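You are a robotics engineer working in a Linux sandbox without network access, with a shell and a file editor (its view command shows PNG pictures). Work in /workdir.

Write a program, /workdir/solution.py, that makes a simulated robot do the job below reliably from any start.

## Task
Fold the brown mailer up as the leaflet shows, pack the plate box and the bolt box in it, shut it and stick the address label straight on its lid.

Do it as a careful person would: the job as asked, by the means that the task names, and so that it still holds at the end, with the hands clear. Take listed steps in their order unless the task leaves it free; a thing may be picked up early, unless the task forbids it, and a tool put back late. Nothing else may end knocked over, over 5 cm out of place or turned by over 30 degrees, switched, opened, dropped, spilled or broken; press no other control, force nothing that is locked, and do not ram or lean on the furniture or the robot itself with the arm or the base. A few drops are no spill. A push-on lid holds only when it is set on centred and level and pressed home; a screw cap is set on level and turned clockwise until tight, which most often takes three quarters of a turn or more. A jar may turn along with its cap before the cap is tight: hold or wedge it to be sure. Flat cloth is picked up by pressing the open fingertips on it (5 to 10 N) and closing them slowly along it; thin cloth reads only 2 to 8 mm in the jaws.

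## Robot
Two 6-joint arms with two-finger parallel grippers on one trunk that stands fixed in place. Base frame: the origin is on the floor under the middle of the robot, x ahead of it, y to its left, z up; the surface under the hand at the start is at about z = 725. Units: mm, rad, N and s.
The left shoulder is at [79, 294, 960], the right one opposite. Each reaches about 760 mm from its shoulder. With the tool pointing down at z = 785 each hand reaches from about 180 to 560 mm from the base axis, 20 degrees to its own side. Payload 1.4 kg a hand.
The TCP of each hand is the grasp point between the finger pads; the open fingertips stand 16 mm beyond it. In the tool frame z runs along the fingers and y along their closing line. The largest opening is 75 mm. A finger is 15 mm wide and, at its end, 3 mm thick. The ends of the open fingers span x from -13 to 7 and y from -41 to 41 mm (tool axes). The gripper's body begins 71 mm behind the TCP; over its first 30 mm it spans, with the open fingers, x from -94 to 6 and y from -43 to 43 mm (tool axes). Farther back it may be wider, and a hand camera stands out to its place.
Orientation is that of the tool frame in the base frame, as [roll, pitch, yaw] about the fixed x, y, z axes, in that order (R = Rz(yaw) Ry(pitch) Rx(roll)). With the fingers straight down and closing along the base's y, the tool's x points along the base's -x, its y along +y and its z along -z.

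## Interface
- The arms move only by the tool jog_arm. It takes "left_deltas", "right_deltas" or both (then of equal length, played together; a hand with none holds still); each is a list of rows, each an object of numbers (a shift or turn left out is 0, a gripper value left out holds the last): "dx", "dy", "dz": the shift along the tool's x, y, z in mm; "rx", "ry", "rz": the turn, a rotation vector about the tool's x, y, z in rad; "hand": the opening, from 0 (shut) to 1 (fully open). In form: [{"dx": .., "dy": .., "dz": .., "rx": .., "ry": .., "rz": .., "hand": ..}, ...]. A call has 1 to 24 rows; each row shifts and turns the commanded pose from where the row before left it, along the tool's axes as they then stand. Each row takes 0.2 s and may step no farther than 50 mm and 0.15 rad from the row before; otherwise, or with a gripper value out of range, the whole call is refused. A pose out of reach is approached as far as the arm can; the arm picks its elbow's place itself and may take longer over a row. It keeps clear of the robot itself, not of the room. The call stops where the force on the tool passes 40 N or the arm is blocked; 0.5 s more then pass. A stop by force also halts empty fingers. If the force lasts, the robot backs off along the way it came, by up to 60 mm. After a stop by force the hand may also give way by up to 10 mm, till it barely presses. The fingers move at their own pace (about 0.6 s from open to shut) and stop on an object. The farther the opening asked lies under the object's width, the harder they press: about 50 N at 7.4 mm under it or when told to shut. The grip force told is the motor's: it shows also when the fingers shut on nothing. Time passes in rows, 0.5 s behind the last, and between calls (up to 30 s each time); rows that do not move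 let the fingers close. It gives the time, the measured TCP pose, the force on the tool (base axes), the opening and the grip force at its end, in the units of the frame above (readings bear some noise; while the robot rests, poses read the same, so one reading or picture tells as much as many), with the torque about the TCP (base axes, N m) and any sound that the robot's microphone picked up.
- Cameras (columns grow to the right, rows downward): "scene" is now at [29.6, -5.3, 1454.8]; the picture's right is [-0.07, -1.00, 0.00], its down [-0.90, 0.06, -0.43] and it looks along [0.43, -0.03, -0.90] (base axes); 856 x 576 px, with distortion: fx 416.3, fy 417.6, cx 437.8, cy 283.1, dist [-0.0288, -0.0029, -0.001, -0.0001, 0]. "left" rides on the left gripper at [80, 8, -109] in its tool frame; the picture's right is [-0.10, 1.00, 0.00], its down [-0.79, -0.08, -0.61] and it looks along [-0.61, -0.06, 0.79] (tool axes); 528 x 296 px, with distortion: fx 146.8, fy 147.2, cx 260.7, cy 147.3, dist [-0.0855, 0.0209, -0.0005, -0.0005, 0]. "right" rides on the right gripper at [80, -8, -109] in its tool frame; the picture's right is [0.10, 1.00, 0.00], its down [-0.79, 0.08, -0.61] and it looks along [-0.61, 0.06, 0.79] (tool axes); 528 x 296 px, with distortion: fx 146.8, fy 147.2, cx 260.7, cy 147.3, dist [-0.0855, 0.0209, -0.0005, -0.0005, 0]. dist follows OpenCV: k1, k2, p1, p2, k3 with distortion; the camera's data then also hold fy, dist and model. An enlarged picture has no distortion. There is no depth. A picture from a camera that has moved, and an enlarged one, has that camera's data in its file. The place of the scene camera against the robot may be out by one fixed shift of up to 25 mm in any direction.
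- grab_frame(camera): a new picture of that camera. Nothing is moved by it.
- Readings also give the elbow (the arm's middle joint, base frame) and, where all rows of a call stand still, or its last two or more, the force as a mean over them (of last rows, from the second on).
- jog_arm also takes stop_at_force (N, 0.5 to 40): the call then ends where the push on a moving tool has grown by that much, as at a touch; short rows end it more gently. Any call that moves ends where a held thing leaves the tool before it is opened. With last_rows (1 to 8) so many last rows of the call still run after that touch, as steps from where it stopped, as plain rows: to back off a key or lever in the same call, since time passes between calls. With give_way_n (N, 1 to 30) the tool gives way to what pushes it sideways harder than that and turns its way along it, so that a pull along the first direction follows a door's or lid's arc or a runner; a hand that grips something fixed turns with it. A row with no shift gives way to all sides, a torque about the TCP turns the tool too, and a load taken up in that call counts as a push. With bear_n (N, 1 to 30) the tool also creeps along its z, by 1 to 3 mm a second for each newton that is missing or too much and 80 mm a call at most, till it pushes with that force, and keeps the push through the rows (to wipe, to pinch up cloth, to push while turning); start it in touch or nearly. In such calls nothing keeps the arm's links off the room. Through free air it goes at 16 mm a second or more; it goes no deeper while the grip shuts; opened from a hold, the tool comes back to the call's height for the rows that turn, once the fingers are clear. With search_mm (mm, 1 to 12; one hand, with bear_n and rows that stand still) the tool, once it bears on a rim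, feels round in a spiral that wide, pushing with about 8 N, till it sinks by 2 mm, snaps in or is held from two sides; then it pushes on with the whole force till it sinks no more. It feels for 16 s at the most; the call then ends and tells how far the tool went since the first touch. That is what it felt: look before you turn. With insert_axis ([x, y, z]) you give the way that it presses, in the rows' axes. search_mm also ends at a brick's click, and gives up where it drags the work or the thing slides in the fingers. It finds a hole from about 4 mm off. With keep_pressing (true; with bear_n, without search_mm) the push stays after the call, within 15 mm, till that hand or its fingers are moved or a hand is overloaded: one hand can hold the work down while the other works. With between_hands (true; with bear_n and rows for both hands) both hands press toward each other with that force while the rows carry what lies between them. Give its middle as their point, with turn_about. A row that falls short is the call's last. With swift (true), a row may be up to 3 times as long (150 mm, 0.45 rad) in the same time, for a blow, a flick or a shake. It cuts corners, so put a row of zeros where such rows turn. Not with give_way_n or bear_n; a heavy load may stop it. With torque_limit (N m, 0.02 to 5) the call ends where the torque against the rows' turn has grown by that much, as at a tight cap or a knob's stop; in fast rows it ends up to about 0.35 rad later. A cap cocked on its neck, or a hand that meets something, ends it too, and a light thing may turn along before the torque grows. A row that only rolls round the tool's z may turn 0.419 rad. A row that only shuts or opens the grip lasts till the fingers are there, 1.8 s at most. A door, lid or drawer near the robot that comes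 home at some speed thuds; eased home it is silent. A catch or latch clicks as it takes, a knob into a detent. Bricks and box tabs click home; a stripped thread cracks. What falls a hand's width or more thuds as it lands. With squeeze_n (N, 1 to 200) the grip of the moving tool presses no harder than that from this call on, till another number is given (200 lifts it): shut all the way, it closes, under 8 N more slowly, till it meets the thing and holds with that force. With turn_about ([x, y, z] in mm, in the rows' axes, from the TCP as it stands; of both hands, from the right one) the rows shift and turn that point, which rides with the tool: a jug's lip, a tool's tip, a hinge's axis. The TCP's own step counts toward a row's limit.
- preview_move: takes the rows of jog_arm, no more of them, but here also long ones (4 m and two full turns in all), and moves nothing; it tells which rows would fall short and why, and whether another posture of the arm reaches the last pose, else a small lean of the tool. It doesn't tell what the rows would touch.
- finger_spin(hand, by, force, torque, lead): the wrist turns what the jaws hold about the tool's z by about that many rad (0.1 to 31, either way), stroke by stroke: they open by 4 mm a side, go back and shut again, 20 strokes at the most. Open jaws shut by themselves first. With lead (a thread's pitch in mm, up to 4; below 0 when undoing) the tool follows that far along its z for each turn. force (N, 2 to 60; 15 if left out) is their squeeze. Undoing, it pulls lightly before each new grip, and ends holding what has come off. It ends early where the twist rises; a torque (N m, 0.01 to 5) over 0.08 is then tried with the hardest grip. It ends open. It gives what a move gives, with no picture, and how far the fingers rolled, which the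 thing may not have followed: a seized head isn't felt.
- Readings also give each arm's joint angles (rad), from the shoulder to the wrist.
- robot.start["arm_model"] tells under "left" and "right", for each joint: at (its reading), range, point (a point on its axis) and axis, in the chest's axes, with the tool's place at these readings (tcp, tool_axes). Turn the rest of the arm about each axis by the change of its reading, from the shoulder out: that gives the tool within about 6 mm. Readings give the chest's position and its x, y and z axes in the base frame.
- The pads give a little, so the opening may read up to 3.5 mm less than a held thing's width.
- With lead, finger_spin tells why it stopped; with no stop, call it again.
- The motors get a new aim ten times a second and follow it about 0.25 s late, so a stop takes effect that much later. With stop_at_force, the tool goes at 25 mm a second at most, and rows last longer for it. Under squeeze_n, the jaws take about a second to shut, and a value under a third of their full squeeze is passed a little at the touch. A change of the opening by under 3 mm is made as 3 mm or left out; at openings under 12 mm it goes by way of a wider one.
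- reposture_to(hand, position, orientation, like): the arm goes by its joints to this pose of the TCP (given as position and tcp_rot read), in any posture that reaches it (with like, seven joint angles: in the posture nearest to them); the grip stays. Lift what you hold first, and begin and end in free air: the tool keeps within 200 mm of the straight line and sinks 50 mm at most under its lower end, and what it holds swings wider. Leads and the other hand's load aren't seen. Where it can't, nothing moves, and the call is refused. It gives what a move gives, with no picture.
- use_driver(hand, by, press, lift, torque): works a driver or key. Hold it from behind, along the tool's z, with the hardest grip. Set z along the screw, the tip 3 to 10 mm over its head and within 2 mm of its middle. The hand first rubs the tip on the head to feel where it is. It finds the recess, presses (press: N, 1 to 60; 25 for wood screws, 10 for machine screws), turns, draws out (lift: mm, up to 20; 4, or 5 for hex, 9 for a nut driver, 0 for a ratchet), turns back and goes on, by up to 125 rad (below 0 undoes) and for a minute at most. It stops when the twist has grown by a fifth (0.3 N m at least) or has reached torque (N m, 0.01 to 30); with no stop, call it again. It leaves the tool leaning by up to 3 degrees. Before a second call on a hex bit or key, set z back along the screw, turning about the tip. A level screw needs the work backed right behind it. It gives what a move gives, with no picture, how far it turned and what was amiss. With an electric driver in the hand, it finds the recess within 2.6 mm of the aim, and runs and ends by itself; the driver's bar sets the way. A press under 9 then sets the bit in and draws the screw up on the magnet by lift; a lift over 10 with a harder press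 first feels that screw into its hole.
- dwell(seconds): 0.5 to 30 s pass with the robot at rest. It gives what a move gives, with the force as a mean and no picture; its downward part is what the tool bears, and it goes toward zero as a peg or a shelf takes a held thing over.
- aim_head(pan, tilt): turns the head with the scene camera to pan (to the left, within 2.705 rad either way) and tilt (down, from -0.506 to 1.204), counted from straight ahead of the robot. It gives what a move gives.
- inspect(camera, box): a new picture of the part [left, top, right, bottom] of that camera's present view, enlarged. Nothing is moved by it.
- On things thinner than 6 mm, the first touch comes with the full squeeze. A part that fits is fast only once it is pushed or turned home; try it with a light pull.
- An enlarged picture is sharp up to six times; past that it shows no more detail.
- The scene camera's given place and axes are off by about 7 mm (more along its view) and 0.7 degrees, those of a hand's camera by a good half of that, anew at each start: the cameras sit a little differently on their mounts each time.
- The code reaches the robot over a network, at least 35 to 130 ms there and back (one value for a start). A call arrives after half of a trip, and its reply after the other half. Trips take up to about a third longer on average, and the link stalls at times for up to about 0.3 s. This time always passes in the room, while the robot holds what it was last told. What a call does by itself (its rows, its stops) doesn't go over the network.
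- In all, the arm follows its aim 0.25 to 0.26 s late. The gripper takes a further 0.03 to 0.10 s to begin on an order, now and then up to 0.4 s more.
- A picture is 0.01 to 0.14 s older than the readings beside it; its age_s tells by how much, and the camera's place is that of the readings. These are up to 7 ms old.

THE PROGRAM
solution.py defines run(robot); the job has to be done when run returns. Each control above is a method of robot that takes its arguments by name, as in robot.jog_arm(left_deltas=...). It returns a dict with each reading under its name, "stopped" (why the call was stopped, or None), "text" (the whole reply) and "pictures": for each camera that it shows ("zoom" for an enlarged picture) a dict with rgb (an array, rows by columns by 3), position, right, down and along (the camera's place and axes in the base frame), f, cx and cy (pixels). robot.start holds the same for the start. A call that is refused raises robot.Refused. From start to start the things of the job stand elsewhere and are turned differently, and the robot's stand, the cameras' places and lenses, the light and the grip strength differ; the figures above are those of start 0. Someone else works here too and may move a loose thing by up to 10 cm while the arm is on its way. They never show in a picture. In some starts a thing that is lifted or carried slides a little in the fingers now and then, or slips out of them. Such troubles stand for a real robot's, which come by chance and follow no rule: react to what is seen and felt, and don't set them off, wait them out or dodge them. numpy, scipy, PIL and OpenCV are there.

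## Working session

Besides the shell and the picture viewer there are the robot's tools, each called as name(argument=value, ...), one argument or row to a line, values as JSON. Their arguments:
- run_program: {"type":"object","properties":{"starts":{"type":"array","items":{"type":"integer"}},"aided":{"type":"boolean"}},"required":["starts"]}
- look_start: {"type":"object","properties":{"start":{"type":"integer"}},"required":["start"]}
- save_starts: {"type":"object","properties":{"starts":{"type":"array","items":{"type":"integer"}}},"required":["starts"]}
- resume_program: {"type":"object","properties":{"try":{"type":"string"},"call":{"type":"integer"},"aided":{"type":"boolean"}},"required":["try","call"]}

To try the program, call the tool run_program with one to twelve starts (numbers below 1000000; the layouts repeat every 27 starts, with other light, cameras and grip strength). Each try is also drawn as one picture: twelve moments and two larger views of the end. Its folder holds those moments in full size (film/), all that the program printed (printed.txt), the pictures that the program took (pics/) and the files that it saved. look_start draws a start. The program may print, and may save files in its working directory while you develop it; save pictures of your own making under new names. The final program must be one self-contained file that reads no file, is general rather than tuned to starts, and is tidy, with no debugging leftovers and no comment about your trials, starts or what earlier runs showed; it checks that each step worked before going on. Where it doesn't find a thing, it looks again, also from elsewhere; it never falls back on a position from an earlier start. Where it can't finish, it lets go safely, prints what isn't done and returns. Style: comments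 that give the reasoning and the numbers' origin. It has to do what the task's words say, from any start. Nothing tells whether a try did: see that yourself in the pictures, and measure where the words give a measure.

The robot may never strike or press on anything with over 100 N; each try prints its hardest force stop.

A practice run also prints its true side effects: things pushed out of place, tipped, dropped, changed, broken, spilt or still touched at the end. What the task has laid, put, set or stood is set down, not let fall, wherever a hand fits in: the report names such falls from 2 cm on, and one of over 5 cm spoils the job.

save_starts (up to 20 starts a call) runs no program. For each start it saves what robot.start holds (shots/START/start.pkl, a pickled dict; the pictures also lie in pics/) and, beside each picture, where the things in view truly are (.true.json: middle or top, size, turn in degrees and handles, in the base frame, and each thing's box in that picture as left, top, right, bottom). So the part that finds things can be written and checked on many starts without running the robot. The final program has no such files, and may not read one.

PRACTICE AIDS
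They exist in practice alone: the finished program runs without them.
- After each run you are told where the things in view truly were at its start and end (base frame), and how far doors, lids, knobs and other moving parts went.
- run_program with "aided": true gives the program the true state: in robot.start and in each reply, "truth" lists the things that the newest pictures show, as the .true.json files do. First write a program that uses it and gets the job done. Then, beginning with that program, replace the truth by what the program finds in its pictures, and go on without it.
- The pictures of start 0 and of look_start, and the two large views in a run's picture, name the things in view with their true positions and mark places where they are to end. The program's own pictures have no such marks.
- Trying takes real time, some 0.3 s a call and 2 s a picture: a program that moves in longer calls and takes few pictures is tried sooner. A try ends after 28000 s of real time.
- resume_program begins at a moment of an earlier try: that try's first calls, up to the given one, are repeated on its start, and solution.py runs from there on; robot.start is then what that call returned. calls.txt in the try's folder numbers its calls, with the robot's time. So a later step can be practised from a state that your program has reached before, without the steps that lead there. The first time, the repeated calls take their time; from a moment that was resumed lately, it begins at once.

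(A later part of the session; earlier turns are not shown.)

```bash
cd /workdir; cat src/g_moves.py src/m_job.py
```

```text
# ---------------------------------------------------------------- the folds, as aims in the mailer's frame
#
# A crease keeps about 0.58 of the angle that it is held at for some seconds, so all flaps are overfolded.
# The long creases yield at about 0.33 N m, the wings' at 0.15 and the ears' at 0.05; the forces follow
# from that. Each class has `work`, the aims by hand that decide where the mailer may lie for it.

AWAY = vec(0, 1, 0)
# The opening of a hand that holds the card down: fingertips so far apart keep it from turning.
STANCE = 62


def mirrored(hand, x, y, z, azimuth, tilt, camera, opening=0, force=0):
    """An aim that is given for the left hand, or its mirror image for the right one."""
    if hand == "right":
        x, azimuth, camera = -x, 180 - azimuth, 180 - camera
    return Aim((x, y, z), pointing(azimuth, tilt, camera), opening, -force * UP)


class Pry:
    """Raises a flat flap: one fingertip stands just inside its crease, the other squeezes its cut edge, and
    the hand rolls about the first. The slight roll at the start sets the outer fingertip on the table."""

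    def __init__(self, hand, hinge, length, side, lean, stiff=False):
        self.hand, self.hinge, self.length, self.wide = hand, hinge, length, min(length + 18, OPEN)
        # The arm's pull on the edge (N), and by how much the jaws are told to stay wider than the flap.
        self.pull, self.spare = (9, -2.6) if stiff else (5, 0.5)
        self.R = hinge.astride(90 - 2.3, side, lean)
        self.stand = Aim(hinge.at(0, -max(9, 66 - length), -CARD / 2), self.R, self.wide, at=self.inner(self.wide))
        self.work = {hand: [Aim(self.stand.point, hinge.astride(88 + roll, side, lean), self.wide, -20 * UP, self.stand.at)
                            for roll in (0, 15, 30, 44, 50)]}

    def inner(self, opening):
        return fingertip(self.R, -self.hinge.flat, opening)


class FrontFold:
    """One finger goes under the pried front wall and pushes it over; the other stays ahead of the wall."""

    def __init__(self, hand, first=0, over=142):
        self.hand, side, hinge = hand, vec(-SIDE[hand], 0, 0), crease("front", {}, x=SIDE[hand] * 70)

        def finger(point, attack, force=None):
            R = hinge.astride(attack, side, 38)
            return Aim(point, R, 40, force, fingertip(R, hinge.flat, 40))
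        # The wall is a mere spring up to the angle that it was last bent to. At about 140 degrees the ears meet the side flaps.
        spring = max(first, 20), max(first / 0.58, 50)
        self.arc = [finger(hinge.at(a, np.interp(a, (20, 60), (52, 45)), np.interp(a, (20, 60), (12, 2.5))), np.interp(a, (50, 130), (60, 90)),
                           np.interp(a, spring, (1, 6)) * hinge.normal(a)) for a in np.linspace(max(first, 32), over, 16)]
        self.entry = [finger(hinge.at(0, r, -z), 60) for r, z in ((76, 50), (76, 36), (72, 8), (52, 8))]
        if first > 32:
            self.entry = [self.arc[0].moved(out * hinge.along(first) - 10 * hinge.normal(first)) for out in (55, 0)]
        self.out = [finger(hinge.at(a, r, 6), 75) for a, r in ((120, 45), (100, 45), (78, 45), (80, 88))]
        self.work = {hand: self.entry + self.arc[1::2], OTHER[hand]: [mirrored(OTHER[hand], -35, 25, CARD, 120, 12, -90, STANCE, 22)]}
        self.shapes = [{"front": a} for a in (90, 120, over)]


class BackFold:
    """A pried wing, lightly pinched, is the handle by which lid and back wall are swung over."""

    def __init__(self, hand, angles, over=142):
        self.hand, self.over, self.flat = hand, over, angles["back"] < 15
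        self.pries = [Pry(hand, crease(f"{hand} wing", {}, y=y), 54.5, AWAY, lean) for y, lean in ((202, 42), (188, 46), (202, 30))]
        self.entry = [self.grip(0, 0, 50, 76, 30), self.grip(0, 0, 50, 68, 4), self.grip(0, 0, 50, 24, 4)]
        self.pinch = [self.grip(0, 0, opening, 24, 5 + (opening == 0)) for opening in (40, 30, 20, 10, 7, 0)]
        start = 3 if self.flat else min(angles["back"], 62)
        self.first, self.second = self.arc(start, start + 17, 84), self.arc(46, 84, over)
        if not self.flat:
            # After a fold that fell short the wing stands free in the air.
            spot = crease(f"{hand} wing", angles, y=192).at(angles[f"{hand} wing"], 24)
            self.pinch = [Aim(spot, self.first[0].R, opening) for opening in (50, 20, 0)]
            self.entry = [self.pinch[0].moved(-back * self.first[0].R[:, 2]) for back in (65, 0)]
        # The other hand must be able to stand on the base, and then on its side flap.
        self.work = {hand: self.entry + self.first[::3] + self.second[::-3],
                     OTHER[hand]: [mirrored(OTHER[hand], *stand, STANCE, 26) for stand in ((0, -25, CARD, 90, 12, -90), (-148, -19, CARD, 0, 24, 0))]}

    def grip(self, angle, force=0.0, opening=0, radius=22, under=None):
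        # The wing bends and turns in the pinch on the way, which keeps the wrist within its range.
        lean, bend = np.interp(angle, (0, 20, 85, 125), (26, 20, -25, -42)), np.interp(angle, (0, 70, 142), (27, 24, -12))
        wall, wing = crease("back", {}), crease(f"{self.hand} wing", {"back": angle}, y=192)
        R = wing.astride(bend, wall.along(angle), lean)
        point = wing.at(bend, radius, 2) if under is None else wing.at(0, radius, -under)
        return Aim(point, R, opening, force * wall.normal(angle), fingertip(R, -wing.normal(bend), opening))

    def arc(self, start, loaded, end):
        return [self.grip(a, np.interp(a, (start, loaded), (0.3, 2.6))) for a in np.linspace(start, end, int((end - start) / 8) + 1)]


class SideRoll:
    """One finger lifts the pried side and bends its inner wall over; then the other finger backs the outer
    wall, and the hand shuts on both. Last, the palm presses the tabs into their slots."""

    def __init__(self, hand, first=0, bent=17):
        """`first` and `bent` are the angles that outer and inner wall have kept from an earlier go."""
        self.hand, self.root = hand, crease(f"{hand} outer", {}, y=29)
        low = np.interp(bent, (12, 17), (1, 5))
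        self.entry = [self.finger(self.root.at(0, r, -z), 48, 0) for r, z in ((150, 40), (141, low), (120, low))]
        # The inner crease gives by some 25 degrees under the push. The finger moves down the inner wall as
        # soon as it can, lest that wall slip away under it.
        bent = max(bent, 15)
        self.lift = [self.pushing(up, bent + np.interp(up, (0, 25), (9, 25)), 50, np.interp(up, (15, 45), (1.8, 2.2)),
                                  OPEN if first > 15 else np.interp(up, (35, 75), (0, OPEN)), np.interp(up, (15, 45), (50, 32)), np.interp(up, (0, 35), (12, 1)))
                     for up in np.linspace(max(first, 4), 84, 12)]
        self.bend = [self.pushing(87, over, attack, 150 / radius, OPEN, radius, lean=lean)
                     for over, attack, radius, lean in ((46, 52, 37, 33), (58, 57, 43, 38), (70, 62, 48, 43), (82, 66, 50, 48)) if over > min(bent + 20, 80)]
        self.close = [self.closing(over) for over in (88, 100, 110, 120, 130, 142, 155, 168) if over > min(bent, 115)]
        if bent > 60 and first > 15:
            # A push on so bent an inner wall would bend it on, not raise the outer one.
            self.bend = self.bend * int(bent < 80)
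            R = self.root.astride(62, AWAY, 48)
            self.lift = [Aim(self.root.at(up, 48, 2), R, OPEN, 3.5 * self.root.normal(up), fingertip(R, self.root.flat)) for up in np.linspace(min(first, 80), 88, 8)]
        if first > 15:
            self.entry = [self.lift[0].moved(15 * self.root.flat - back * self.lift[0].R[:, 2]) for back in (50, 0)]
        shut = Aim(self.root.at(90, 17, -3.2), self.close[-1].R, 0, at=self.close[-1].at * (1, 0, 1))
        self.palm = shut.tcp + shut.R @ PALM
        rolled = [Aim(self.palm, self.attitude(roll), 20, -24 * UP, PALM) for roll in (0, 22)]
        self.work = {hand: self.entry + (self.lift + self.bend + self.close)[::2] + rolled}
        self.stand = {OTHER[hand]: [mirrored(OTHER[hand], -59, -25, CARD, 90, 12, -90, STANCE, 22)]}
        # The back ear lies under the lid's wing, which leaves the hand about one way to fold it.
        self.ear = {hand: [mirrored(hand, -149, 68, 25, 0, 52, -84), mirrored(hand, -64, 48, 25, 49, 52, -35)]}

    def attitude(self, roll):
        return self.root.astride(90 + roll, AWAY, 48)

    def shape(self, up, over):
        """The side's creases with its outer wall at `up` and its inner wall bent by `over` against that."""
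        top = np.interp(over, (0, 40, 125, 180), (0, 10, 10, 60))
        return {f"{self.hand} outer": up, f"{self.hand} top": top, f"{self.hand} inner": over - top}

    def finger(self, point, attack, opening, force=None, lean=30):
        R = self.root.astride(attack, AWAY, lean)
        return Aim(point, R, opening, force, fingertip(R, self.root.normal(attack), opening))

    def on_wall(self, up, over, radius, behind=1.0):
        return outside(self.shape(up, over), f"{self.hand} inner", SIDE[self.hand] * (177.4 + radius), 29, behind)

    def pushing(self, up, over, attack, force, opening, radius=50, behind=1.0, lean=30):
        point, normal = self.on_wall(up, over, radius, behind)
        return self.finger(point, attack, opening, force * normal, lean)

    def closing(self, over):
        """The outer fingertip on the outer wall, with the inner one where it bends the inner wall to `over`."""
        attack, point = np.interp(over, (90, 135, 160), (66, 84, 90)), self.on_wall(88, over, np.interp(over, (85, 140), (51, 43)))[0]
        opening = ((self.root.at(88, 42, CARD / 2) - point) @ self.root.flat) / sin(attack) - 1
        inner = self.finger(point, attack, opening, lean=48)
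        at = fingertip(inner.R, self.root.flat, opening)
        return Aim(inner.tcp + inner.R @ at, inner.R, opening, np.interp(over, (110, 170), (-4, 0)) * UP, at)


def front_grip(hand):
    """A pinch on the front wall. It leans far outwards, clear of lid and wings."""
    hinge = crease("front", {}, x=45 * SIDE[hand])
    return Aim(hinge.at(90, 36), hinge.astride(90, vec(-SIDE[hand], 0, 0), 42), 24)


def side_grip(hand):
    """A pinch on a locked side wall, whose middle lies 3 mm inside its crease."""
    hinge = crease(f"{hand} outer", {}, y=29)
    return Aim(hinge.at(90, 28, -3.2), hinge.astride(90, AWAY, 48), 32)


class WingFold:
    """The wing is pinched and turned about its crease; a push would fold the lid as well."""

    def __init__(self, hand, angles, over=146):
        self.hand, self.over, self.first = hand, over, angles[f"{hand} wing"]
        self.hinge = crease(f"{hand} wing", angles, y=209)
        # Its own weight does not keep the box from turning along. So the other hand lays the slanted edges
        # of its fingers across the side wall, where it is out of the way.
        self.rest = Aim((-105 * SIDE[hand], -24, 66), mirrored(OTHER[hand], 0, 0, 0, 0, 51, 0).R, 24, at=vec(-19, 0, 1))
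        self.work = {hand: [self.grip(self.first, 40, 55), self.grip(88, 36, 55)] + [self.grip(a) for a in np.linspace(self.first, over, 6)],
                     OTHER[hand]: [self.rest.moved(0, force=-9 * UP)]}

    def grip(self, angle, opening=0, back=0):
        R = self.hinge.astride(angle, -UP, 49) @ yawed(180)
        return Aim(self.hinge.at(angle, 35) - back * R[:, 2], R, opening)


class TuckFold:
    """The tuck's crease is as stiff as the lid's, so a push would fold the lid instead. The left hand
    pinches the tuck and turns it, while it leans on the lid the other way; then it sets the lid upright."""

    def __init__(self, angles, over=122, back=-45):
        self.angles, lid, first = angles, angles["lid"], angles["tuck"]
        self.entry = [self.grip(lid, first, 0, 50, 78), self.grip(lid, first, 0, 50)]
        self.arc = [self.grip(np.interp(a, (first, over), (lid, back)), a, np.interp(a, (first, first + 40), (0, 5))) for a in np.linspace(first, over, 14)]
        self.forward = [self.grip(a, over + back - a, force) for a, force in zip(np.linspace(back, 6, 6), (4, 2, 0, -1, -2, -2))]
        self.out = [self.grip(-2, 70)] + [self.grip(-2, 70, 0, 50)] * 3 + [self.grip(-2, 70, 0, 50, 78)]
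        self.work = {"left": self.entry + self.arc[1::3] + self.forward[1::2] + self.out[-1:]}

    def grip(self, lid, tuck, force=0.0, opening=0, radius=24):
        hinge = crease("tuck", {**self.angles, "lid": lid}, x=-10)
        aim = Aim(hinge.at(tuck, radius), hinge.astride(tuck, vec(1, 0, 0), 40), opening)
        # Equal and opposite moments at both creases are one force through the lid's middle.
        middle = hinge.at(0, -59)
        return Aim(middle, aim.R, opening, -force * hinge.raised, (middle - aim.tcp) @ aim.R)


class LidFold:
    """One fingertip of the left hand bends the tuck under and the other comes behind the lid. So held, the lid
    is carried down till the tuck is behind the front wall. Then the hand rolls onto the finger on the lid,
    which lets the tuck out, and presses. Only the tuck's spring against the front wall keeps the lid shut,
    so the tuck is bent little farther than the 102 degrees that it takes to pass that wall."""

    BENT, ROLL, RADIUS, SIDEWAYS = 118, 30, 36, vec(1, 0, 0)

    def __init__(self, angles):
        self.angles, lid, first = angles, angles["lid"], min(angles["tuck"], 100)
        self.entry = self.bending(lid, first, 20, 0, 30)
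        self.bend = [self.bending(np.interp(a, (first, self.BENT), (lid, 8)), a, np.interp(a, (100, self.BENT), (20, 0)), np.interp(a, (first, first + 25), (1, 5)))
                     for a in np.linspace(first, self.BENT, 9)]
        self.carry = [self.carrying(a) for a in np.linspace(10, 72, 15)]
        self.roll = [self.pressing(72, aslant, opening) for aslant, opening in ((33, 42), (39, 46), (48, 52), (60, 58), (72, 62))]
        self.press = [self.pressing(a, a, 62) for a in (76, 81, 86, 90)]
        self.work = {"left": [self.entry] + self.bend[::4] + self.carry[::4] + self.roll[::2] + self.press[-1:]}

    def fold(self, lid):
        return crease("tuck", {**self.angles, "lid": lid}, x=5)

    def bending(self, lid, tuck, gap, force, behind=CARD / 2):
        hinge, aslant = self.fold(lid), np.interp(tuck, (70, self.BENT - 10), (5, self.ROLL))
        point, R = hinge.at(tuck, self.RADIUS, behind), hinge.astride(-aslant, self.SIDEWAYS, 45)
        opening = min(((point - hinge.point) @ hinge.raised + CARD / 2 + gap) / cos(aslant) - 2, OPEN)
        return Aim(point, R, opening, force * unit(hinge.at(0, -118) - point), fingertip(R, hinge.raised, opening))

    def carrying(self, lid):
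        # Bearing down shuts the lid, which takes 3.6 N there, and keeps the box from sliding.
        down = np.interp(lid, (20, 60), (6.5, 4.2))
        return self.bending(lid, self.BENT, 0, 0).moved(0, force=-down * UP - max(3.6 - down * sin(lid), 0) / cos(lid) * AWAY)

    def pressing(self, lid, aslant, opening, force=5.5):
        hinge = self.fold(lid)
        R = hinge.astride(-aslant, self.SIDEWAYS, 45)
< truncated lines 235-257 >
...{"left": (-168, -110, -58, 58), "right": (110, 168, -58, 58)}


# A thing in a hand: the thing as a block in the tool's frame, the aim that puts it back, and how it is to be laid.
Carried = namedtuple("Carried", "hand held origin manner")


def stack(aims):
    return np.array([a.tcp for a in aims]), np.array([a.R for a in aims])


def together(*works):
    return {hand: sum((work.get(hand, []) for work in works), []) for hand in HANDS if any(hand in work for work in works)}


def apart(a, b):
    """How far two frames differ (mm), with a degree as the 2 mm that it makes at the box's corners."""
    return np.linalg.norm(a.origin - b.origin) + 2 * abs(wrap(a.yaw - b.yaw))


def sweep(name, low, high, step=20):
    return [{name: angle} for angle in np.arange(low, high + 1, step)]


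class Job:
    def __init__(self, robot):
        self.robot, self.rig = robot, Rig(robot)
        self.table, self.edge = 725.0, 0.0
        self.mailer, self.angles = None, dict.fromkeys(CREASES, np.float64(0))
        self.blocks, self.things = {}, {}
        self.holding, self.carried, self.locked, self.tried = None, None, set(), []
        self.random = np.random.default_rng(1)
        self.scene, self.scene_error = robot.start["pictures"]["scene"], (np.eye(3), np.zeros(3))

    # ------------------------------------------------------------ looking

    def view(self, camera, points=None, hidden_by=None):
        """A new picture; with `points` an enlarged one of the part that shows them."""
        rig = self.rig
        error = self.scene_error if camera == "scene" else rig.camera_error(camera, rig.read(camera))
        balls = [arm_balls(rig.arms[h], *rig.pose(h), rig.opening(h), loaded=False) for h in HANDS]
        balls = np.vstack([b[0] for b in balls]), np.concatenate([b[1] for b in balls])
        if points is None:
            picture = self.robot.grab_frame(camera=camera)["pictures"][camera]
            self.scene = picture if camera == "scene" else self.scene
        else:
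            whole = View(self.scene, balls, error)
            pixels = whole.project(points)
            low, high = np.maximum(pixels.min(0) - 20, 0), np.minimum(pixels.max(0) + 20, whole.size - 1)
            picture = self.robot.inspect(camera=camera, box=[int(v) for v in (*low, *high)])["pictures"]["zoom"]
        return View(picture, balls, error, hidden_by)

    def search(self, view):
        """Searches the whole view for the mailer, first within 60 degrees of its last turn; a shut box only
        there, as it looks the same either way round. Gives its place and the share of its outline that shows."""
        turns = [] if self.mailer is None else [self.mailer.yaw + np.arange(-60, 61, 4)]
        best = None, -1
        for yaws in turns + [range(-180, 180, 4)] * int(self.bent("lid") < 45):
            card = Card(locate_card(view, self.angles, self.table, yaws), self.angles)
            card, found, _ = fit_card([view], card, {"place": (15, 4), "camera": (3, 0.3), "back": 3}, (8, 6, 4, 3, 3))
            self.note(f"search {share(found):.2f} {card.frame.origin} {card.frame.yaw:.0f}")
            best = max(best, (card.frame, share(found)), key=lambda option: option[1])
            if best[1] > 0.5:
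                break
        return best

    def find_mailer(self):
        """Searches with the hands out of the way, and with the head turned otherwise if that is not enough."""
        for pan, tilt in ((0.08, 1.05), (0.08, 0.9), (-0.3, 1.05), (0.45, 1.05)):
            self.robot.aim_head(pan=pan, tilt=tilt)
            frame, matched = self.search(self.view("scene"))
            if matched > 0.5:
                self.mailer = frame
                return
        raise GiveUp("the mailer is not to be seen")

    def approach(self, hand, aim):
        """Takes the hand to an aim in the mailer's frame. A mailer that no hand holds may be moved meanwhile."""
        self.travel(hand, aim.placed(self.mailer))
        if self.holding or self.dry:
            return
        view = self.view("scene")
        here = share(fit_card([view], Card(self.mailer, self.angles), {"place": (1.5, 0.5)}, (3, 3))[1])
        self.note(f"approach {here:.2f}")
        # Where it has stayed, over 60 % of its outline are found.
        if here < 0.6:
            frame, there = self.search(view)
            moved = there > here + 0.1 and apart(frame, self.mailer) > 8
            self.mailer = frame if moved else self.mailer
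            if moved or here < 0.5:
                raise Blocked("the mailer is not where it was")

    def look(self, *doubts, place=(6, 2)):
        """Measures the mailer anew. Each doubt is a list of shapes that some creases may have by now;
        `place` says how far (mm, degrees) it may have moved. Gives the share of its outline that was found."""
        region = self.mailer(np.vstack([card_points({**self.angles, **shape}) for shapes in ([{}], *doubts) for shape in shapes]))
        view = self.view("scene", np.vstack([region + 20 * way for way in np.r_[np.eye(3), -np.eye(3)][[0, 1, 3, 4]]]))
        slack = {"place": place, "camera": (0.7, 0.1), **{name: 2.5 for name in CREASES if name not in locked_shape(self.locked)}}
        card, found, _ = fit_card([view], Card(self.mailer, self.angles), slack, (40, 30, 20, 12, 8, 5, 4, 4))
        for shapes in doubts:
            card = likeliest(view, card, shapes)
        if doubts:
            card, found, _ = fit_card([view], card, {**slack, "place": (3, 1)}, (8, 5, 4, 4))
        self.note(f"look share {share(found):.2f} moved {self.mailer.local(card.frame.origin)[:2]} {card.frame.yaw - self.mailer.yaw:.1f}")
        self.shown(view, card, doubts)
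        # The lid cannot sink past the walls, though from above it may look so.
        self.mailer, self.angles = card.frame, {**card.angles, **locked_shape(self.locked), "lid": min(card.angles["lid"], 91)}
        return share(found)

    def shown(self, view, card, doubts):
        pass

    def viewpoints(self, hand, count):
        """Poses over the blank whose pictures show much of its outline, with the wrist as varied as can be."""
        random, tree, outline = self.random, self.obstacles(), self.mailer(card_points({}))
        options = []
        while len(options) < 150:
            R = pointing(random.uniform(-180, 180), random.uniform(0, 55), random.uniform(-180, 180))
            aim = Aim(self.mailer(random.uniform(-200, 200), random.uniform(-130, 250), random.uniform(60, 140)), R, 0)
            # The hand's camera sits 80 mm out and 109 mm back, and looks 38 degrees across the fingers.
            sight = unit(outline - aim.tcp - R @ vec(80, 0, -109)) @ R
            shown = (np.abs(sight @ vec(0.79, 0, 0.61)) < 0.85 * (sight @ vec(-0.61, 0, 0.79))) & (sight[:, 0] > -0.85)
            if shown.mean() > 0.55 and self.reach(hand, [aim]) > 0.2 and self.clearance(hand, [aim], tree)[0] > 50:
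                options.append(aim)
        joints = self.rig.arms[hand].solve(*stack(options))[0]
        chosen = [int(np.argmax([a.point[2] - 200 * a.R[2, 2] for a in options]))]
        while len(chosen) < count:
            chosen.append(np.linalg.norm(joints[:, None] - joints[chosen], axis=2).min(1).argmax())
        return [options[chosen[0]]] + [options[i] for i in sorted(chosen[1:], key=lambda i: joints[i, 5])]

    def touch_spot(self, hand):
        """Where the hand reaches the blank best; if it hardly does, a spot on the bare table near it."""
        spots = [(x, 0, CARD) for x in range(-200, 201, 25)] + [(x, y, CARD) for x in (-70, 0, 70) for y in range(-90, 271, 30)]
        spots += [(x, y, 0) for x in range(-450, 451, 50) for y in range(-350, 551, 50)]
        aims = [Aim(self.mailer(*spot), pointing(0, 0, 180), 0) for spot in spots]
        bare = np.array([spot[2] == 0 for spot in spots])
        room = np.min([100 * self.rig.margin(hand, *stack(aims)), [aim.point[0] - self.edge - 15 for aim in aims],
                       2 * self.clearance(hand, aims, self.obstacles(card=False), table=False) - 20], 0)
        off_card = self.obstacles().query([aim.point for aim in aims])[0] - 15
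        return aims[np.where(bare, np.minimum(np.minimum(room, off_card), 20) - np.linalg.norm(spots, axis=1) / 100, room).argmax()]

    def calibrate(self):
        """Lets each hand look at the flat blank and touch it. Tells whether the blank lay still meanwhile."""
        calibration, first = Calibration(self.rig, self.mailer), self.mailer
        for hand in HANDS:
            count = 0
            for aim in self.viewpoints(hand, 8):
                self.travel(hand, aim)
                self.rig.wait(0.5)
                view = self.view(hand)
                _, found, covariance = fit_card([view], Card(self.mailer, {}), {"camera": (15, 5)}, (25, 25, 16, 12, 8, 5, 4, 3, 3))
                if share(found) > 0.65:
                    calibration.add_view(hand, view, covariance[-6:, -6:])
                    self.mailer, count = calibration.frame(), count + 1
            if count < 5:
                return False
            # Pictures leave some doubt how far the camera is behind the fingertips; a touch settles it.
            spot = self.touch_spot(hand)
            self.travel(hand, spot.moved(25 * UP))
            # They are right to 4 mm, so a hand that stops higher up has met something else.
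            if self.rig.touch(hand, spot) < spot.point[2] + 5:
                calibration.add_touch(hand, spot.point[2])
                self.mailer = calibration.frame()
            self.let_go(hand)
            self.park()
        if apart(self.search(self.view("scene"))[0], first) > 5:
            return False
        view = self.view("scene", self.mailer(card_points({})))
        fit_card([view], Card(self.mailer, {}), {"camera": (15, 1)}, (40, 30, 16, 12, 8, 5, 4, 3, 3))
        self.scene_error = view.error()
        self.note(f"calibrated misses {np.array([np.linalg.norm(m(calibration.found)) for m, _ in calibration.shots]) * 10} scene {view.eye - view.told[0]} {calibration.found * 10}")
        return True

    # ------------------------------------------------------------ getting about

    def obstacles(self, card=True):
        clouds = list(self.things.values()) + ([self.mailer(card_points(self.angles))] if card and self.mailer is not None else [])
        return cKDTree(np.vstack(clouds + [np.zeros(3)]))

    def clearance(self, hand, aims, tree, table=True):
        """For each aim the arm's least distance from things, table, robot and other arm."""
        opening = self.rig.opening(hand) if aims[-1].opening is None else aims[-1].opening
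        centres, radii = balls = arm_balls(self.rig.arms[hand], *stack(aims), opening)
        free = np.minimum(tree.query(centres)[0] - 3, centres[..., 2] - self.table + 20 * (not table)) - radii
        return np.minimum(free.min(-1), gap(balls, self.rig.balls(OTHER[hand])) - 15)

    def reach(self, hand, aims):
        return self.rig.margin(hand, *stack(aims)).min()

    def room(self, hand, aims, names):
        """How much room (mm) aims in the mailer's frame leave to things and to the named panels.
        The distance from the arm's limits counts too, with 100 mm for a radian."""
        arm, aims = self.rig.arms[hand], [a.placed(self.mailer) for a in aims]
        tree = cKDTree(np.vstack([self.mailer(card_points(self.angles, names)), *self.things.values()]))
        commands = map(np.array, zip(*[arm.command(a) for a in aims]))
        balls = [arm_balls(arm, a.tcp, a.R, a.opening) for a in aims]
        free = min((tree.query(centres)[0] - radii).min() for centres, radii in balls)
        return min(free, 100 * self.reach(hand, aims), 100 * self.rig.margin(hand, *commands).min())

    def home(self, hand, aside=400):
        return Aim(vec(300, -SIDE[hand] * aside, self.table + 230), pointing(0, 10, 180), self.rig.aims[hand].opening)

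    def park(self, aside=400):
        """Takes the hands that hold nothing to the sides, where they hide nothing."""
        for hand in HANDS:
            if hand != self.holding:
                self.travel(hand, self.home(hand, aside))

    def passage(self, hand, start, goal):
        """How much room (mm) the best way between two aims lacks, and that way. Where something stands in it,
        three waypoints (near the start, halfway, near the goal) are shifted at random till it is passed."""
        rig, random, tree = self.rig, np.random.default_rng(0), self.obstacles()
        direct = rig.glide(hand, start, goal)
        anchors = start, direct[(len(direct) - 1) // 2], goal
        # Wanted are 20 mm of room, and 0.06 rad to the joints' limits; less will do near an end that has less.
        wants = lambda path: np.c_[20 - self.clearance(hand, path, tree), 300 * (0.06 - rig.margin(hand, *stack(path)))]
        first, last = wants([start, goal]) + 1

        def rate(shifts):
            stops = [start] + [a.moved(shift) for a, shift in zip(anchors, shifts) if shift.any()] + [goal]
            path = [a for one, two in zip(stops, stops[1:]) for a in rig.glide(hand, one, two)]
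            gone = np.arange(len(path))[:, None] * (1.5, 5)
            lack = np.maximum(wants(path) - np.maximum(np.maximum(first - gone, last - gone[::-1]), 0), 0).sum(1)
            return lack.sum() + 3 * lack.max() + 0.01 * np.abs(shifts).sum(), lack.max(), shifts, path
        best = rate(np.zeros((3, 3)))
        for attempt in range(400):
            if best[1] < 0.5 + attempt / 100:
                break
            change = random.normal((0, 0, 0.5), 1, (3, 3)) * random.choice((10, 30, 60)) * (random.random((3, 1)) < 0.6)
            best = min(best, rate(best[2] * (random.random() > 0.1) + change), key=lambda option: option[0])
        self.note(f"travel {hand} attempt {attempt} lack {best[1]:.0f} ends {first} {last}")
        return best[1], best[3]

    def travel(self, hand, goal):
        """Takes a hand that is clear of everything to `goal`."""
        rig = self.rig
        if np.linalg.norm(goal.point - rig.aims[hand].point) < 1 and np.allclose(goal.R, rig.aims[hand].R):
            return
        start = Aim(rig.aims[hand].point, rig.aims[hand].R, goal.opening, at=rig.aims[hand].at)
        lack, path = self.passage(hand, start, goal)
        if lack > 5:
            # What stands tall, like the open lid, is most easily passed by way of the parking place.
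            home = self.home(hand).moved(0, goal.opening)
            lacks, (out, back) = zip(self.passage(hand, start, home), self.passage(hand, home, goal))
            path = out + back if max(lacks) < lack else path
        rig.go({hand: path}, step=45, swing=0.145)
        # In free air a hand whose command is known comes within 4 mm of its aim.
        if hand in rig.adrift or np.linalg.norm(rig.tip(hand, goal.at) - goal.point) > 8:
            self.note(f"reset {hand}")
            rig.reset(hand)
            rig.go({hand: goal})

    def note(self, *text):
        pass
```

```bash
cd /workdir; cat src/n_place.py
```

```text
    # ------------------------------------------------------------ holding the card down

    def holder(self, hand, panel, cost, work=(), shapes=()):
        """The best way for `hand` to stand with both fingertips on the rectangle `panel` (mailer frame), or
        None. It keeps clear of the other hand's aims `work` and of the card as it is and in all `shapes`.
        `cost` rates a spot in mm."""
        rig, (x0, x1, y0, y1), options = self.rig, panel, []
        for tilt, azimuth in itertools.product((0, 12, 24, 36), range(0, 360, 30)):
            for camera in (azimuth, azimuth + 180) if tilt else (azimuth,):
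                R = pointing(azimuth, tilt, camera)
                dx, dy = np.abs(R[:2, 1]) * STANCE / 2 + 8
                if x1 - x0 > 2 * dx and y1 - y0 > 2 * dy:
                    options += [Aim((x, y, CARD), R, STANCE) for x in np.arange(x0 + dx, x1 - dx, 15)
                                for y in np.linspace(y0 + dy, y1 - dy, 5)]
        price = np.array([0.1 * cost(*a.point[:2]) + 0.35 * np.degrees(np.arccos(-a.R[2, 2])) for a in options])
        tcp, R = stack(options)
        margin = np.minimum(rig.margin(hand, self.mailer(tcp), self.mailer.R @ R), (self.mailer(tcp)[:, 0] - self.edge - 25) / 100)
        other, work = rig.arms[OTHER[hand]], [a.placed(self.mailer) for a in work] + [rig.aims[OTHER[hand]]]
        poses = [pose for a in work for pose in ((a.tcp, a.R), other.true(*other.command(a)))]
        balls = arm_balls(other, *map(np.array, zip(*poses)), max(a.opening or 0 for a in work))
        worker = cKDTree(balls[0].reshape(-1, 3)), np.tile(balls[1], len(poses))
        cards = np.vstack([card_points({**self.angles, **shape}) for shape in ({}, *shapes)])
        tree = cKDTree(np.vstack([self.mailer(cards[cards[:, 2] > CARD + 7]), *self.things.values()]))
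        best = -np.inf, None
        for i in sorted(np.flatnonzero(margin > 0.15), key=lambda i: price[i]):
            if 30 - price[i] < best[0]:
                break
            aim = options[i].placed(self.mailer)
            centres, radii = rig.balls(hand, aim, aim.opening)
            pressed = rig.arms[hand].command(aim.moved(0, force=-26 * UP))
            if rig.margin(hand, *pressed) < 0.08:
                continue
            distance, nearest = worker[0].query([centres, arm_balls(rig.arms[hand], *pressed, aim.opening)[0]], 12)
            between = ((distance - worker[1][nearest]).min((0, 2)) - radii).min() - 3
            free = (tree.query([centres, centres + 25 * UP])[0] - radii).min() - 5
            score = min(between, 40) / 2 + 5 * min(between - 10, 0) + min(free, 20) / 2 + 5 * min(free - 7, 0) - price[i]
            best = max(best, (score, options[i]), key=lambda option: option[0])
        if best[1]:
            self.note(f"holder {hand} score {best[0]:.0f} at {best[1].point} z {best[1].R[:, 2] * 10} x {best[1].R[:, 0] * 10}")
        return best[1]

    def hold(self, hand, *wishes, force=26):
        """Holds the card down; the wishes are those of `holder`."""
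        stand = self.holder(hand, *wishes)
        if stand is None:
            raise Blocked("no place to hold the card down")
        self.stand(hand, stand, force)

    def stand(self, hand, aim, force):
        self.approach(hand, aim.moved(25 * UP))
        self.rig.press(hand, aim.placed(self.mailer), force)
        self.holding = hand

    def let_go(self, hand, rise=30):
        aim, self.holding = self.rig.aims[hand], None if self.holding == hand else self.holding
        self.rig.go({hand: [aim.moved(0), aim.moved(rise * UP)]}, step=15)

    # ------------------------------------------------------------ placing the mailer

    def space(self, frames):
        """How far (mm) the card would be from other things and from the robot's trunk, and its base from
        the table's edge, at each frame."""
        outline = frames(card_points(self.angles)[::5, None])
        gaps = self.obstacles(card=False).query(outline, distance_upper_bound=60)[0]
        # A thing has a point every 10 mm. Card within 7 mm of one is inside it; the more such card, the deeper.
        distance = np.minimum(gaps.min(0) - 3 * np.maximum((gaps < 7).sum(0) - 1, 0), outline[..., 0].min(0) - 110)
        corners = frames(np.array(list(itertools.product(BASE[:2], BASE[2:], [0])))[:, None])
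        return np.minimum(np.minimum(distance, 60), corners[..., 0].min(0) - self.edge + 15)

    def rate(self, frames, work):
        """The room (mm; 100 for a radian from the arms' limits) that `work` would have with the mailer at each frame."""
        rig, card, room = self.rig, cKDTree(card_points(self.angles)), self.space(frames) + 5
        # To brush a box that is yet to be packed does no harm, so the boxes count as 6 mm lower.
        things = cKDTree(np.vstack([cloud - 6 * UP * ("box" in name) for name, cloud in self.things.items()]))
        for hand in HANDS:
            arm = rig.arms[hand]
            if hand not in work and not self.locked:
                # It will have to hold the base down, which it can to 620 mm from its first joint.
                room = np.minimum(room, (620 - np.linalg.norm((frames(50 * SIDE[hand], 0, 0) - arm.foot)[:, :2], axis=1)) / 2)
            for step in work.get(hand, ()):
                live = np.flatnonzero(room > -15)
                aim = step.placed(frames[live])
                centres, radii = arm_balls(arm, aim.tcp, aim.R, step.opening)
                rooms = [room[live], 100 * rig.margin(hand, aim.tcp, aim.R), 100 * rig.margin(hand, *arm.command(aim)) + 4,
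                         (things.query(centres, distance_upper_bound=80)[0] - radii).min(1),
                         (card.query(frames[live].local(np.swapaxes(centres[:, -LINKS:], 0, 1)), distance_upper_bound=80)[0].T - radii[-LINKS:]).min(1) + 10]
                if step.tcp[2] < 25 and step.force[2] < -5:
                    rooms.append(aim.tcp[:, 0] - self.edge - 25)
                room[live] = np.min(rooms, 0)
        return room

    def worth(self, frames, work):
        """The room for `work`, where more than 20 mm add little and less than 10 count threefold."""
        return np.interp(self.rate(frames, work), (-100, 10, 20, 35), (-320, 10, 20, 26))

    def best_place(self, work):
        """The best frame for `work` that is not needlessly far away: its score, its worth and the frame."""
        def rated(*axes):
            x, y, yaw = np.reshape(np.meshgrid(*axes, indexing="ij"), (3, -1))
            places = Frame(np.c_[x, y, 0 * x + self.table], yaw)
            way = 0.03 * np.linalg.norm(places.origin - self.mailer.origin, axis=1) + 0.08 * np.abs(wrap(yaw - self.mailer.yaw))
            # Close to the trunk the arms are cramped and the card hangs over the table's edge.
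            return places, self.worth(places, together(work, self.handle())), way + 0.3 * np.maximum(330 - x, 0)
        grid = range(310, 520, 15), range(-180, 350, 20), range(-130, -45, 8)
        places, worth, way = rated(*grid)
        # Places beyond a narrow pass between other things are second best, those cut off a last resort.
        space, detour = self.space(places), 0
        for width, price in ((8, 12), (2, 45)):
            regions = ndimage.label((space > width).reshape([*map(len, grid)]), np.ones((3, 3, 3)))[0].ravel()
            detour = detour + price * (regions != regions[np.where(space > width, way, np.inf).argmin()])
        best = (worth - way - detour).argmax()
        steps = np.linspace(-1, 1, 7)
        places, worth, way = rated(places.origin[best, 0] + 15 * steps, places.origin[best, 1] + 20 * steps, places.yaw[best] + 8 * steps)
        return (worth - way).max() - detour[best], worth[(worth - way).argmax()], places[(worth - way).argmax()]

    def arrange(self, *works):
        """Moves the mailer, if need be, to where one of the `works` has room, and gives that work's number."""
        goal, stops = None, 0
        self.sight([name for name in SIZES if name in self.things])
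        for count in range(12):
            here = np.array([self.worth(self.mailer[None], work)[0] for work in works])
            if here.max() < 14 and goal is None:
                _, best, goal = max(map(self.best_place, works[:6]), key=lambda option: option[0])
            if goal is None or here.max() > min(best - 4, 14) - count or stops > 2:
                break
            self.note(f"arrange from {self.mailer.origin[:2]} {self.mailer.yaw:.0f} worth {here} to {goal.origin[:2]} {goal.yaw:.0f} worth {best:.0f}")
            try:
                (self.drag if self.handle() else self.slide)(self.route(goal))
            except Blocked as reason:
                self.note(f"BLOCKED arrange: {reason}")
                self.recover(reason)
                stops += 1
            self.review(place=(10, 4))
        self.note(f"arranged {self.mailer.origin[:2]} {self.mailer.yaw:.0f} worth {here}")
        if here.max() < -15:
            raise Blocked("there is no room")
        return int(here.argmax())

    def handle(self):
        """The pinch on a wall by which the box can be dragged, as work; none if it has to be slid."""
        if self.holding and self.rig.aims[self.holding].opening < 10:
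            return {self.holding: [self.rig.aims[self.holding].placed(self.mailer.inverse())]}
        grips = [(hand, front_grip(hand)) for hand in ("right", "left") if len(self.locked) == 2] + [(hand, side_grip(hand)) for hand in sorted(self.locked)]
        for hand, grip in grips * int(self.bent("lid") < 45):
            if self.room(hand, [grip, grip.moved(55 * UP)], LID) > 3:
                return {hand: [grip]}
        return {}

    def hold_wall(self, hand, grip=None):
        """Lets the hand pinch a wall of the box and press it down."""
        if self.holding == hand and self.rig.aims[hand].opening < 10:
            return
        if self.holding:
            self.release()
            self.look()
        grip = grip or (front_grip if len(self.locked) == 2 else side_grip)(hand)
        self.approach(hand, grip.moved(55 * UP))
        self.play(hand, [grip], step=12)
        self.play(hand, [grip.moved(0, 0)] * 4, squeeze_n=30)
        if self.rig.opening(hand) < 1 and not self.dry:
            raise Blocked("the wall is not between the fingers")
        # A force at the root of the fingers bends the wrist less than one at their tips.
        self.rig.go({hand: self.rig.here(hand, vec(6, 0, -25)).moved(0, 0, -14 * UP)}, step=8, squeeze_n=200)
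        self.holding = hand

    def bent(self, *creases):
        return sum(self.angles.get(name, 0.0) for name in creases)

    def route(self, goal):
        """Frames that lead the mailer to `goal` past the other things. It may turn either way round."""
        start, best = self.mailer, (np.inf,)
        shifts = np.array(list(itertools.product(range(-120, 121, 15), range(-120, 121, 15), [0])), float)
        links = (np.linalg.norm(shifts[:, None] - shifts, axis=-1) / 10) ** 2
        spin = wrap(goal.yaw - start.yaw)
        for angle in [spin] + [spin - 360 * np.sign(spin)] * int(abs(spin) > 90):
            parts = np.linspace(0, 1, int(max(abs(angle) / 10, np.linalg.norm(goal.origin - start.origin) / 25)) + 3)
            stations = [Frame(start.origin + (goal.origin - start.origin) * t + shifts, np.full(len(shifts), start.yaw + angle * t)) for t in parts]
            costs = [np.maximum(20 - self.space(f), 0) ** 2 + np.maximum(10 - self.rate(f, self.handle()), 0) ** 2 / 3 + 4 for f in stations]
            costs[0] = costs[-1] = np.where(shifts.any(1), np.inf, 0)
            chain, cost = cheapest_chain(costs, links)
            best = min(best, (cost, [f[i] for f, i in zip(stations, chain)]), key=lambda b: b[0])
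        self.note(f"route cost {best[0]:.0f} space {min(self.space(f[None])[0] for f in best[1]):.0f}")
        return best[1]

    def footholds(self, hand, stroke):
        """The best ways for a shut fingertip to stand on level card while the mailer goes through the frames
        `stroke`. For each its room (mm), its spot in the mailer's frame, and its aims as one array."""
        rig, poses, spots = self.rig, panel_poses(self.angles), []
        for name, (R, t) in poses.items():
            low, high = SAMPLES[name].min(0) + 22, SAMPLES[name].max(0) - 22
            if abs(R[2, 2]) > cos(4) and (low < high)[:2].all() and "wing" not in name:
                spots += [R @ vec(x, y, 0) + t + CARD / 2 * UP for x in (low[0], high[0]) for y in (low[1], high[1])]
        cards, things, options = card_points(self.angles), self.obstacles(card=False), []
        ways = [(0, 0), (90, 0), (0, 15), (0, 30)] + [(SIDE[hand] * a, t) for a in (45, 90) for t in (15, 30)]
        # Hands on spots close together have to lean apart.
        for spot, choice in itertools.product(spots, (ways, ways[-1:])):
            raised, best = cKDTree(np.vstack([cards[cards[:, 2] > spot[2] + 7], 999 * UP])), (-np.inf,)
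            for (azimuth, tilt), camera in itertools.product(choice, (0, 180)):
                R = pointing(azimuth, tilt, azimuth + camera)
                aim = Aim(stroke(spot), np.tile(R, (len(stroke.yaw), 1, 1)), 0)
                room = min(100 * rig.margin(hand, aim.tcp, aim.R).min(), aim.point[:, 0].min() - self.edge - 15, 25)
                if room - tilt / 6 > max(best[0], 0):
                    pulling = rig.arms[hand].command(aim.moved(0, force=7 * unit(np.gradient(aim.point, axis=0)) - 13 * UP))
                    centres, radii = rig.balls(hand, aim, 0)
                    free = np.minimum(things.query(centres)[0], raised.query(stroke.local(np.swapaxes(centres, 0, 1)))[0].T)
                    room = min(room, (free - radii).min(), 100 * rig.margin(hand, *pulling).min())
                    best = max(best, (room - tilt / 6, spot, aim), key=lambda b: b[0])
            options += [best] * int(best[0] > 2)
        return options

    def slide(self, frames):
        """Draws the mailer along the first few of `frames` by a fingertip of each hand. One hand alone cannot
        steer it, since the card rubs on the table as far out as its panels reach; it can only bring it nearer."""
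        rig = self.rig
        self.release()
        self.park()
        worth = lambda left, right: min(left[0], right[0], 15) + min(np.linalg.norm(left[1] - right[1]), 280) / 8
        between = lambda left, right: gap(rig.balls("left", left[2], 0), rig.balls("right", right[2], 0)).min()
        for count in (7, 5, 3, 2, 4):
            stroke = Frame([f.origin for f in frames[:count]], [f.yaw for f in frames[:count]])
            options = {hand: self.footholds(hand, stroke) for hand in HANDS}
            pairs = sorted(itertools.product(*options.values()), key=lambda p: -worth(*p))
            stands = next((dict(zip(HANDS, p)) for p in pairs[:400] if worth(*p) > 24 and between(*p) > 45), None)
            if stands:
                break
        else:
            singles = [{hand: option} for hand in HANDS for option in options[hand]]
            if not singles:
                raise Blocked("the mailer is out of reach")
            middle = card_points(self.angles).mean(0)
            stands = min(singles, key=lambda single: sum(np.linalg.norm(spot - middle) for _, spot, _ in single.values()))
        self.note(f"slide {len(stroke.yaw)} of {len(frames)}", *[f"{h} {p[0]:.0f} {p[1][:2]} {p[2].R[0, :, 2] * 10}" for h, p in stands.items()])
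        ways = {hand: [Aim(point, aim.R[0], 0) for point in aim.point] for hand, (_, _, aim) in stands.items()}
        for hand, way in ways.items():
            self.approach(hand, way[0].moved(25 * UP).placed(self.mailer.inverse()))
        try:
            self.draw(ways, 13)
        finally:
            self.mailer = min(frames[:count], key=lambda f: sum(np.linalg.norm(f(spot) - rig.tip(hand)) for hand, (_, spot, _) in stands.items()))
        self.park()

    def draw(self, ways, force=11):
        """Stands each hand of {hand: aims} on its first aim, and draws what lies under it along the others."""
        rig, bias, plans = self.rig, {hand: np.zeros(3) for hand in ways}, {}
        heading = lambda way: way / (np.linalg.norm(way) + 2)
        for hand, way in ways.items():
            rig.press(hand, way[0], force)
            # The joints' play takes up about 8 mm before a fingertip moves.
            plan = [(two.moved(8 * heading(two.point - one.point)), heading(two.point - one.point)) for one, two in zip(way, way[1:])]
            plans[hand] = plan + plan[-1:] * 7

        # The friction on the table, about 0.35, bends the soft arms back by 6 mm a newton. It is fed forward,
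        # and what they still lag adds to the pull, up to what the fingertips' own friction can give.
        def pulling(hand, aim):
            pull = 0.35 * force * heading(lag(hand, aim)) + bias[hand]
            return aim.moved(0, force=pull * min(0.62 * force / (np.linalg.norm(pull) + 1e-9), 1) - force * UP)
        lag = lambda hand, aim: (aim.point - rig.tip(hand, aim.at)) * (1 - UP)
        for stage in zip(*plans.values()):
            rig.go({hand: pulling(hand, aim) for hand, (aim, _) in zip(ways, stage)}, step=12)
            for hand, (aim, _) in zip(ways, stage):
                bias[hand] = 0.9 * bias[hand] + 0.15 * lag(hand, aim) * (not self.dry)
            if all(lag(hand, plan[-1][0]) @ plan[-1][1] < 2.5 and step is plan[-1] for step, (hand, plan) in zip(stage, plans.items())):
                break
        self.note("slid", *[f"miss {lag(h, plans[h][-1][0])} bias {bias[h]}" for h in ways])
        # Bent arms would shoot the load on as they lift.
        rest = {hand: rig.here(hand, way[0].at).moved(0, 0) for hand, way in ways.items()}
        rig.go({hand: [aim.moved(0, force=-force * UP), aim, aim.moved(30 * UP)] for hand, aim in rest.items()}, step=15)

    def drag(self, frames):
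        """Moves the box along `frames` by the wall that a hand holds."""
        self.park()
        rig, ((hand, (grip,)),) = self.rig, self.handle().items()
        self.hold_wall(hand, grip)
        held = rig.aims[hand]
        grip = rig.here(hand, held.at).moved(0, held.opening, -3 * UP).placed(self.mailer.inverse())
        rig.go({hand: [grip.placed(frame) for frame in frames]}, step=15, swing=0.06)
        # Friction keeps the soft arm some millimetres back.
        goal = rig.aims[hand]
        for _ in range(2):
            rig.go({hand: rig.aims[hand].moved((goal.point - rig.tip(hand, goal.at)) * (1 - UP), force=goal.force)}, step=8)
        rig.go({hand: goal.moved(0, force=held.force)}, step=8)
        self.mailer = frames[-1]

    # ------------------------------------------------------------ folding

    def play(self, hand, aims, **options):
        """Plays aims given in the mailer's frame. A hand that holds the card down leans against their push."""
        paths = {hand: [a.placed(self.mailer) for a in aims]}
        if self.holding == OTHER[hand]:
            stand = self.rig.aims[self.holding]
            paths[self.holding] = [stand.moved(0, force=stand.force * UP - 0.7 * a.force * (1 - UP))
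                                   for a in paths[hand]]
        self.rig.go(paths, **options)
```

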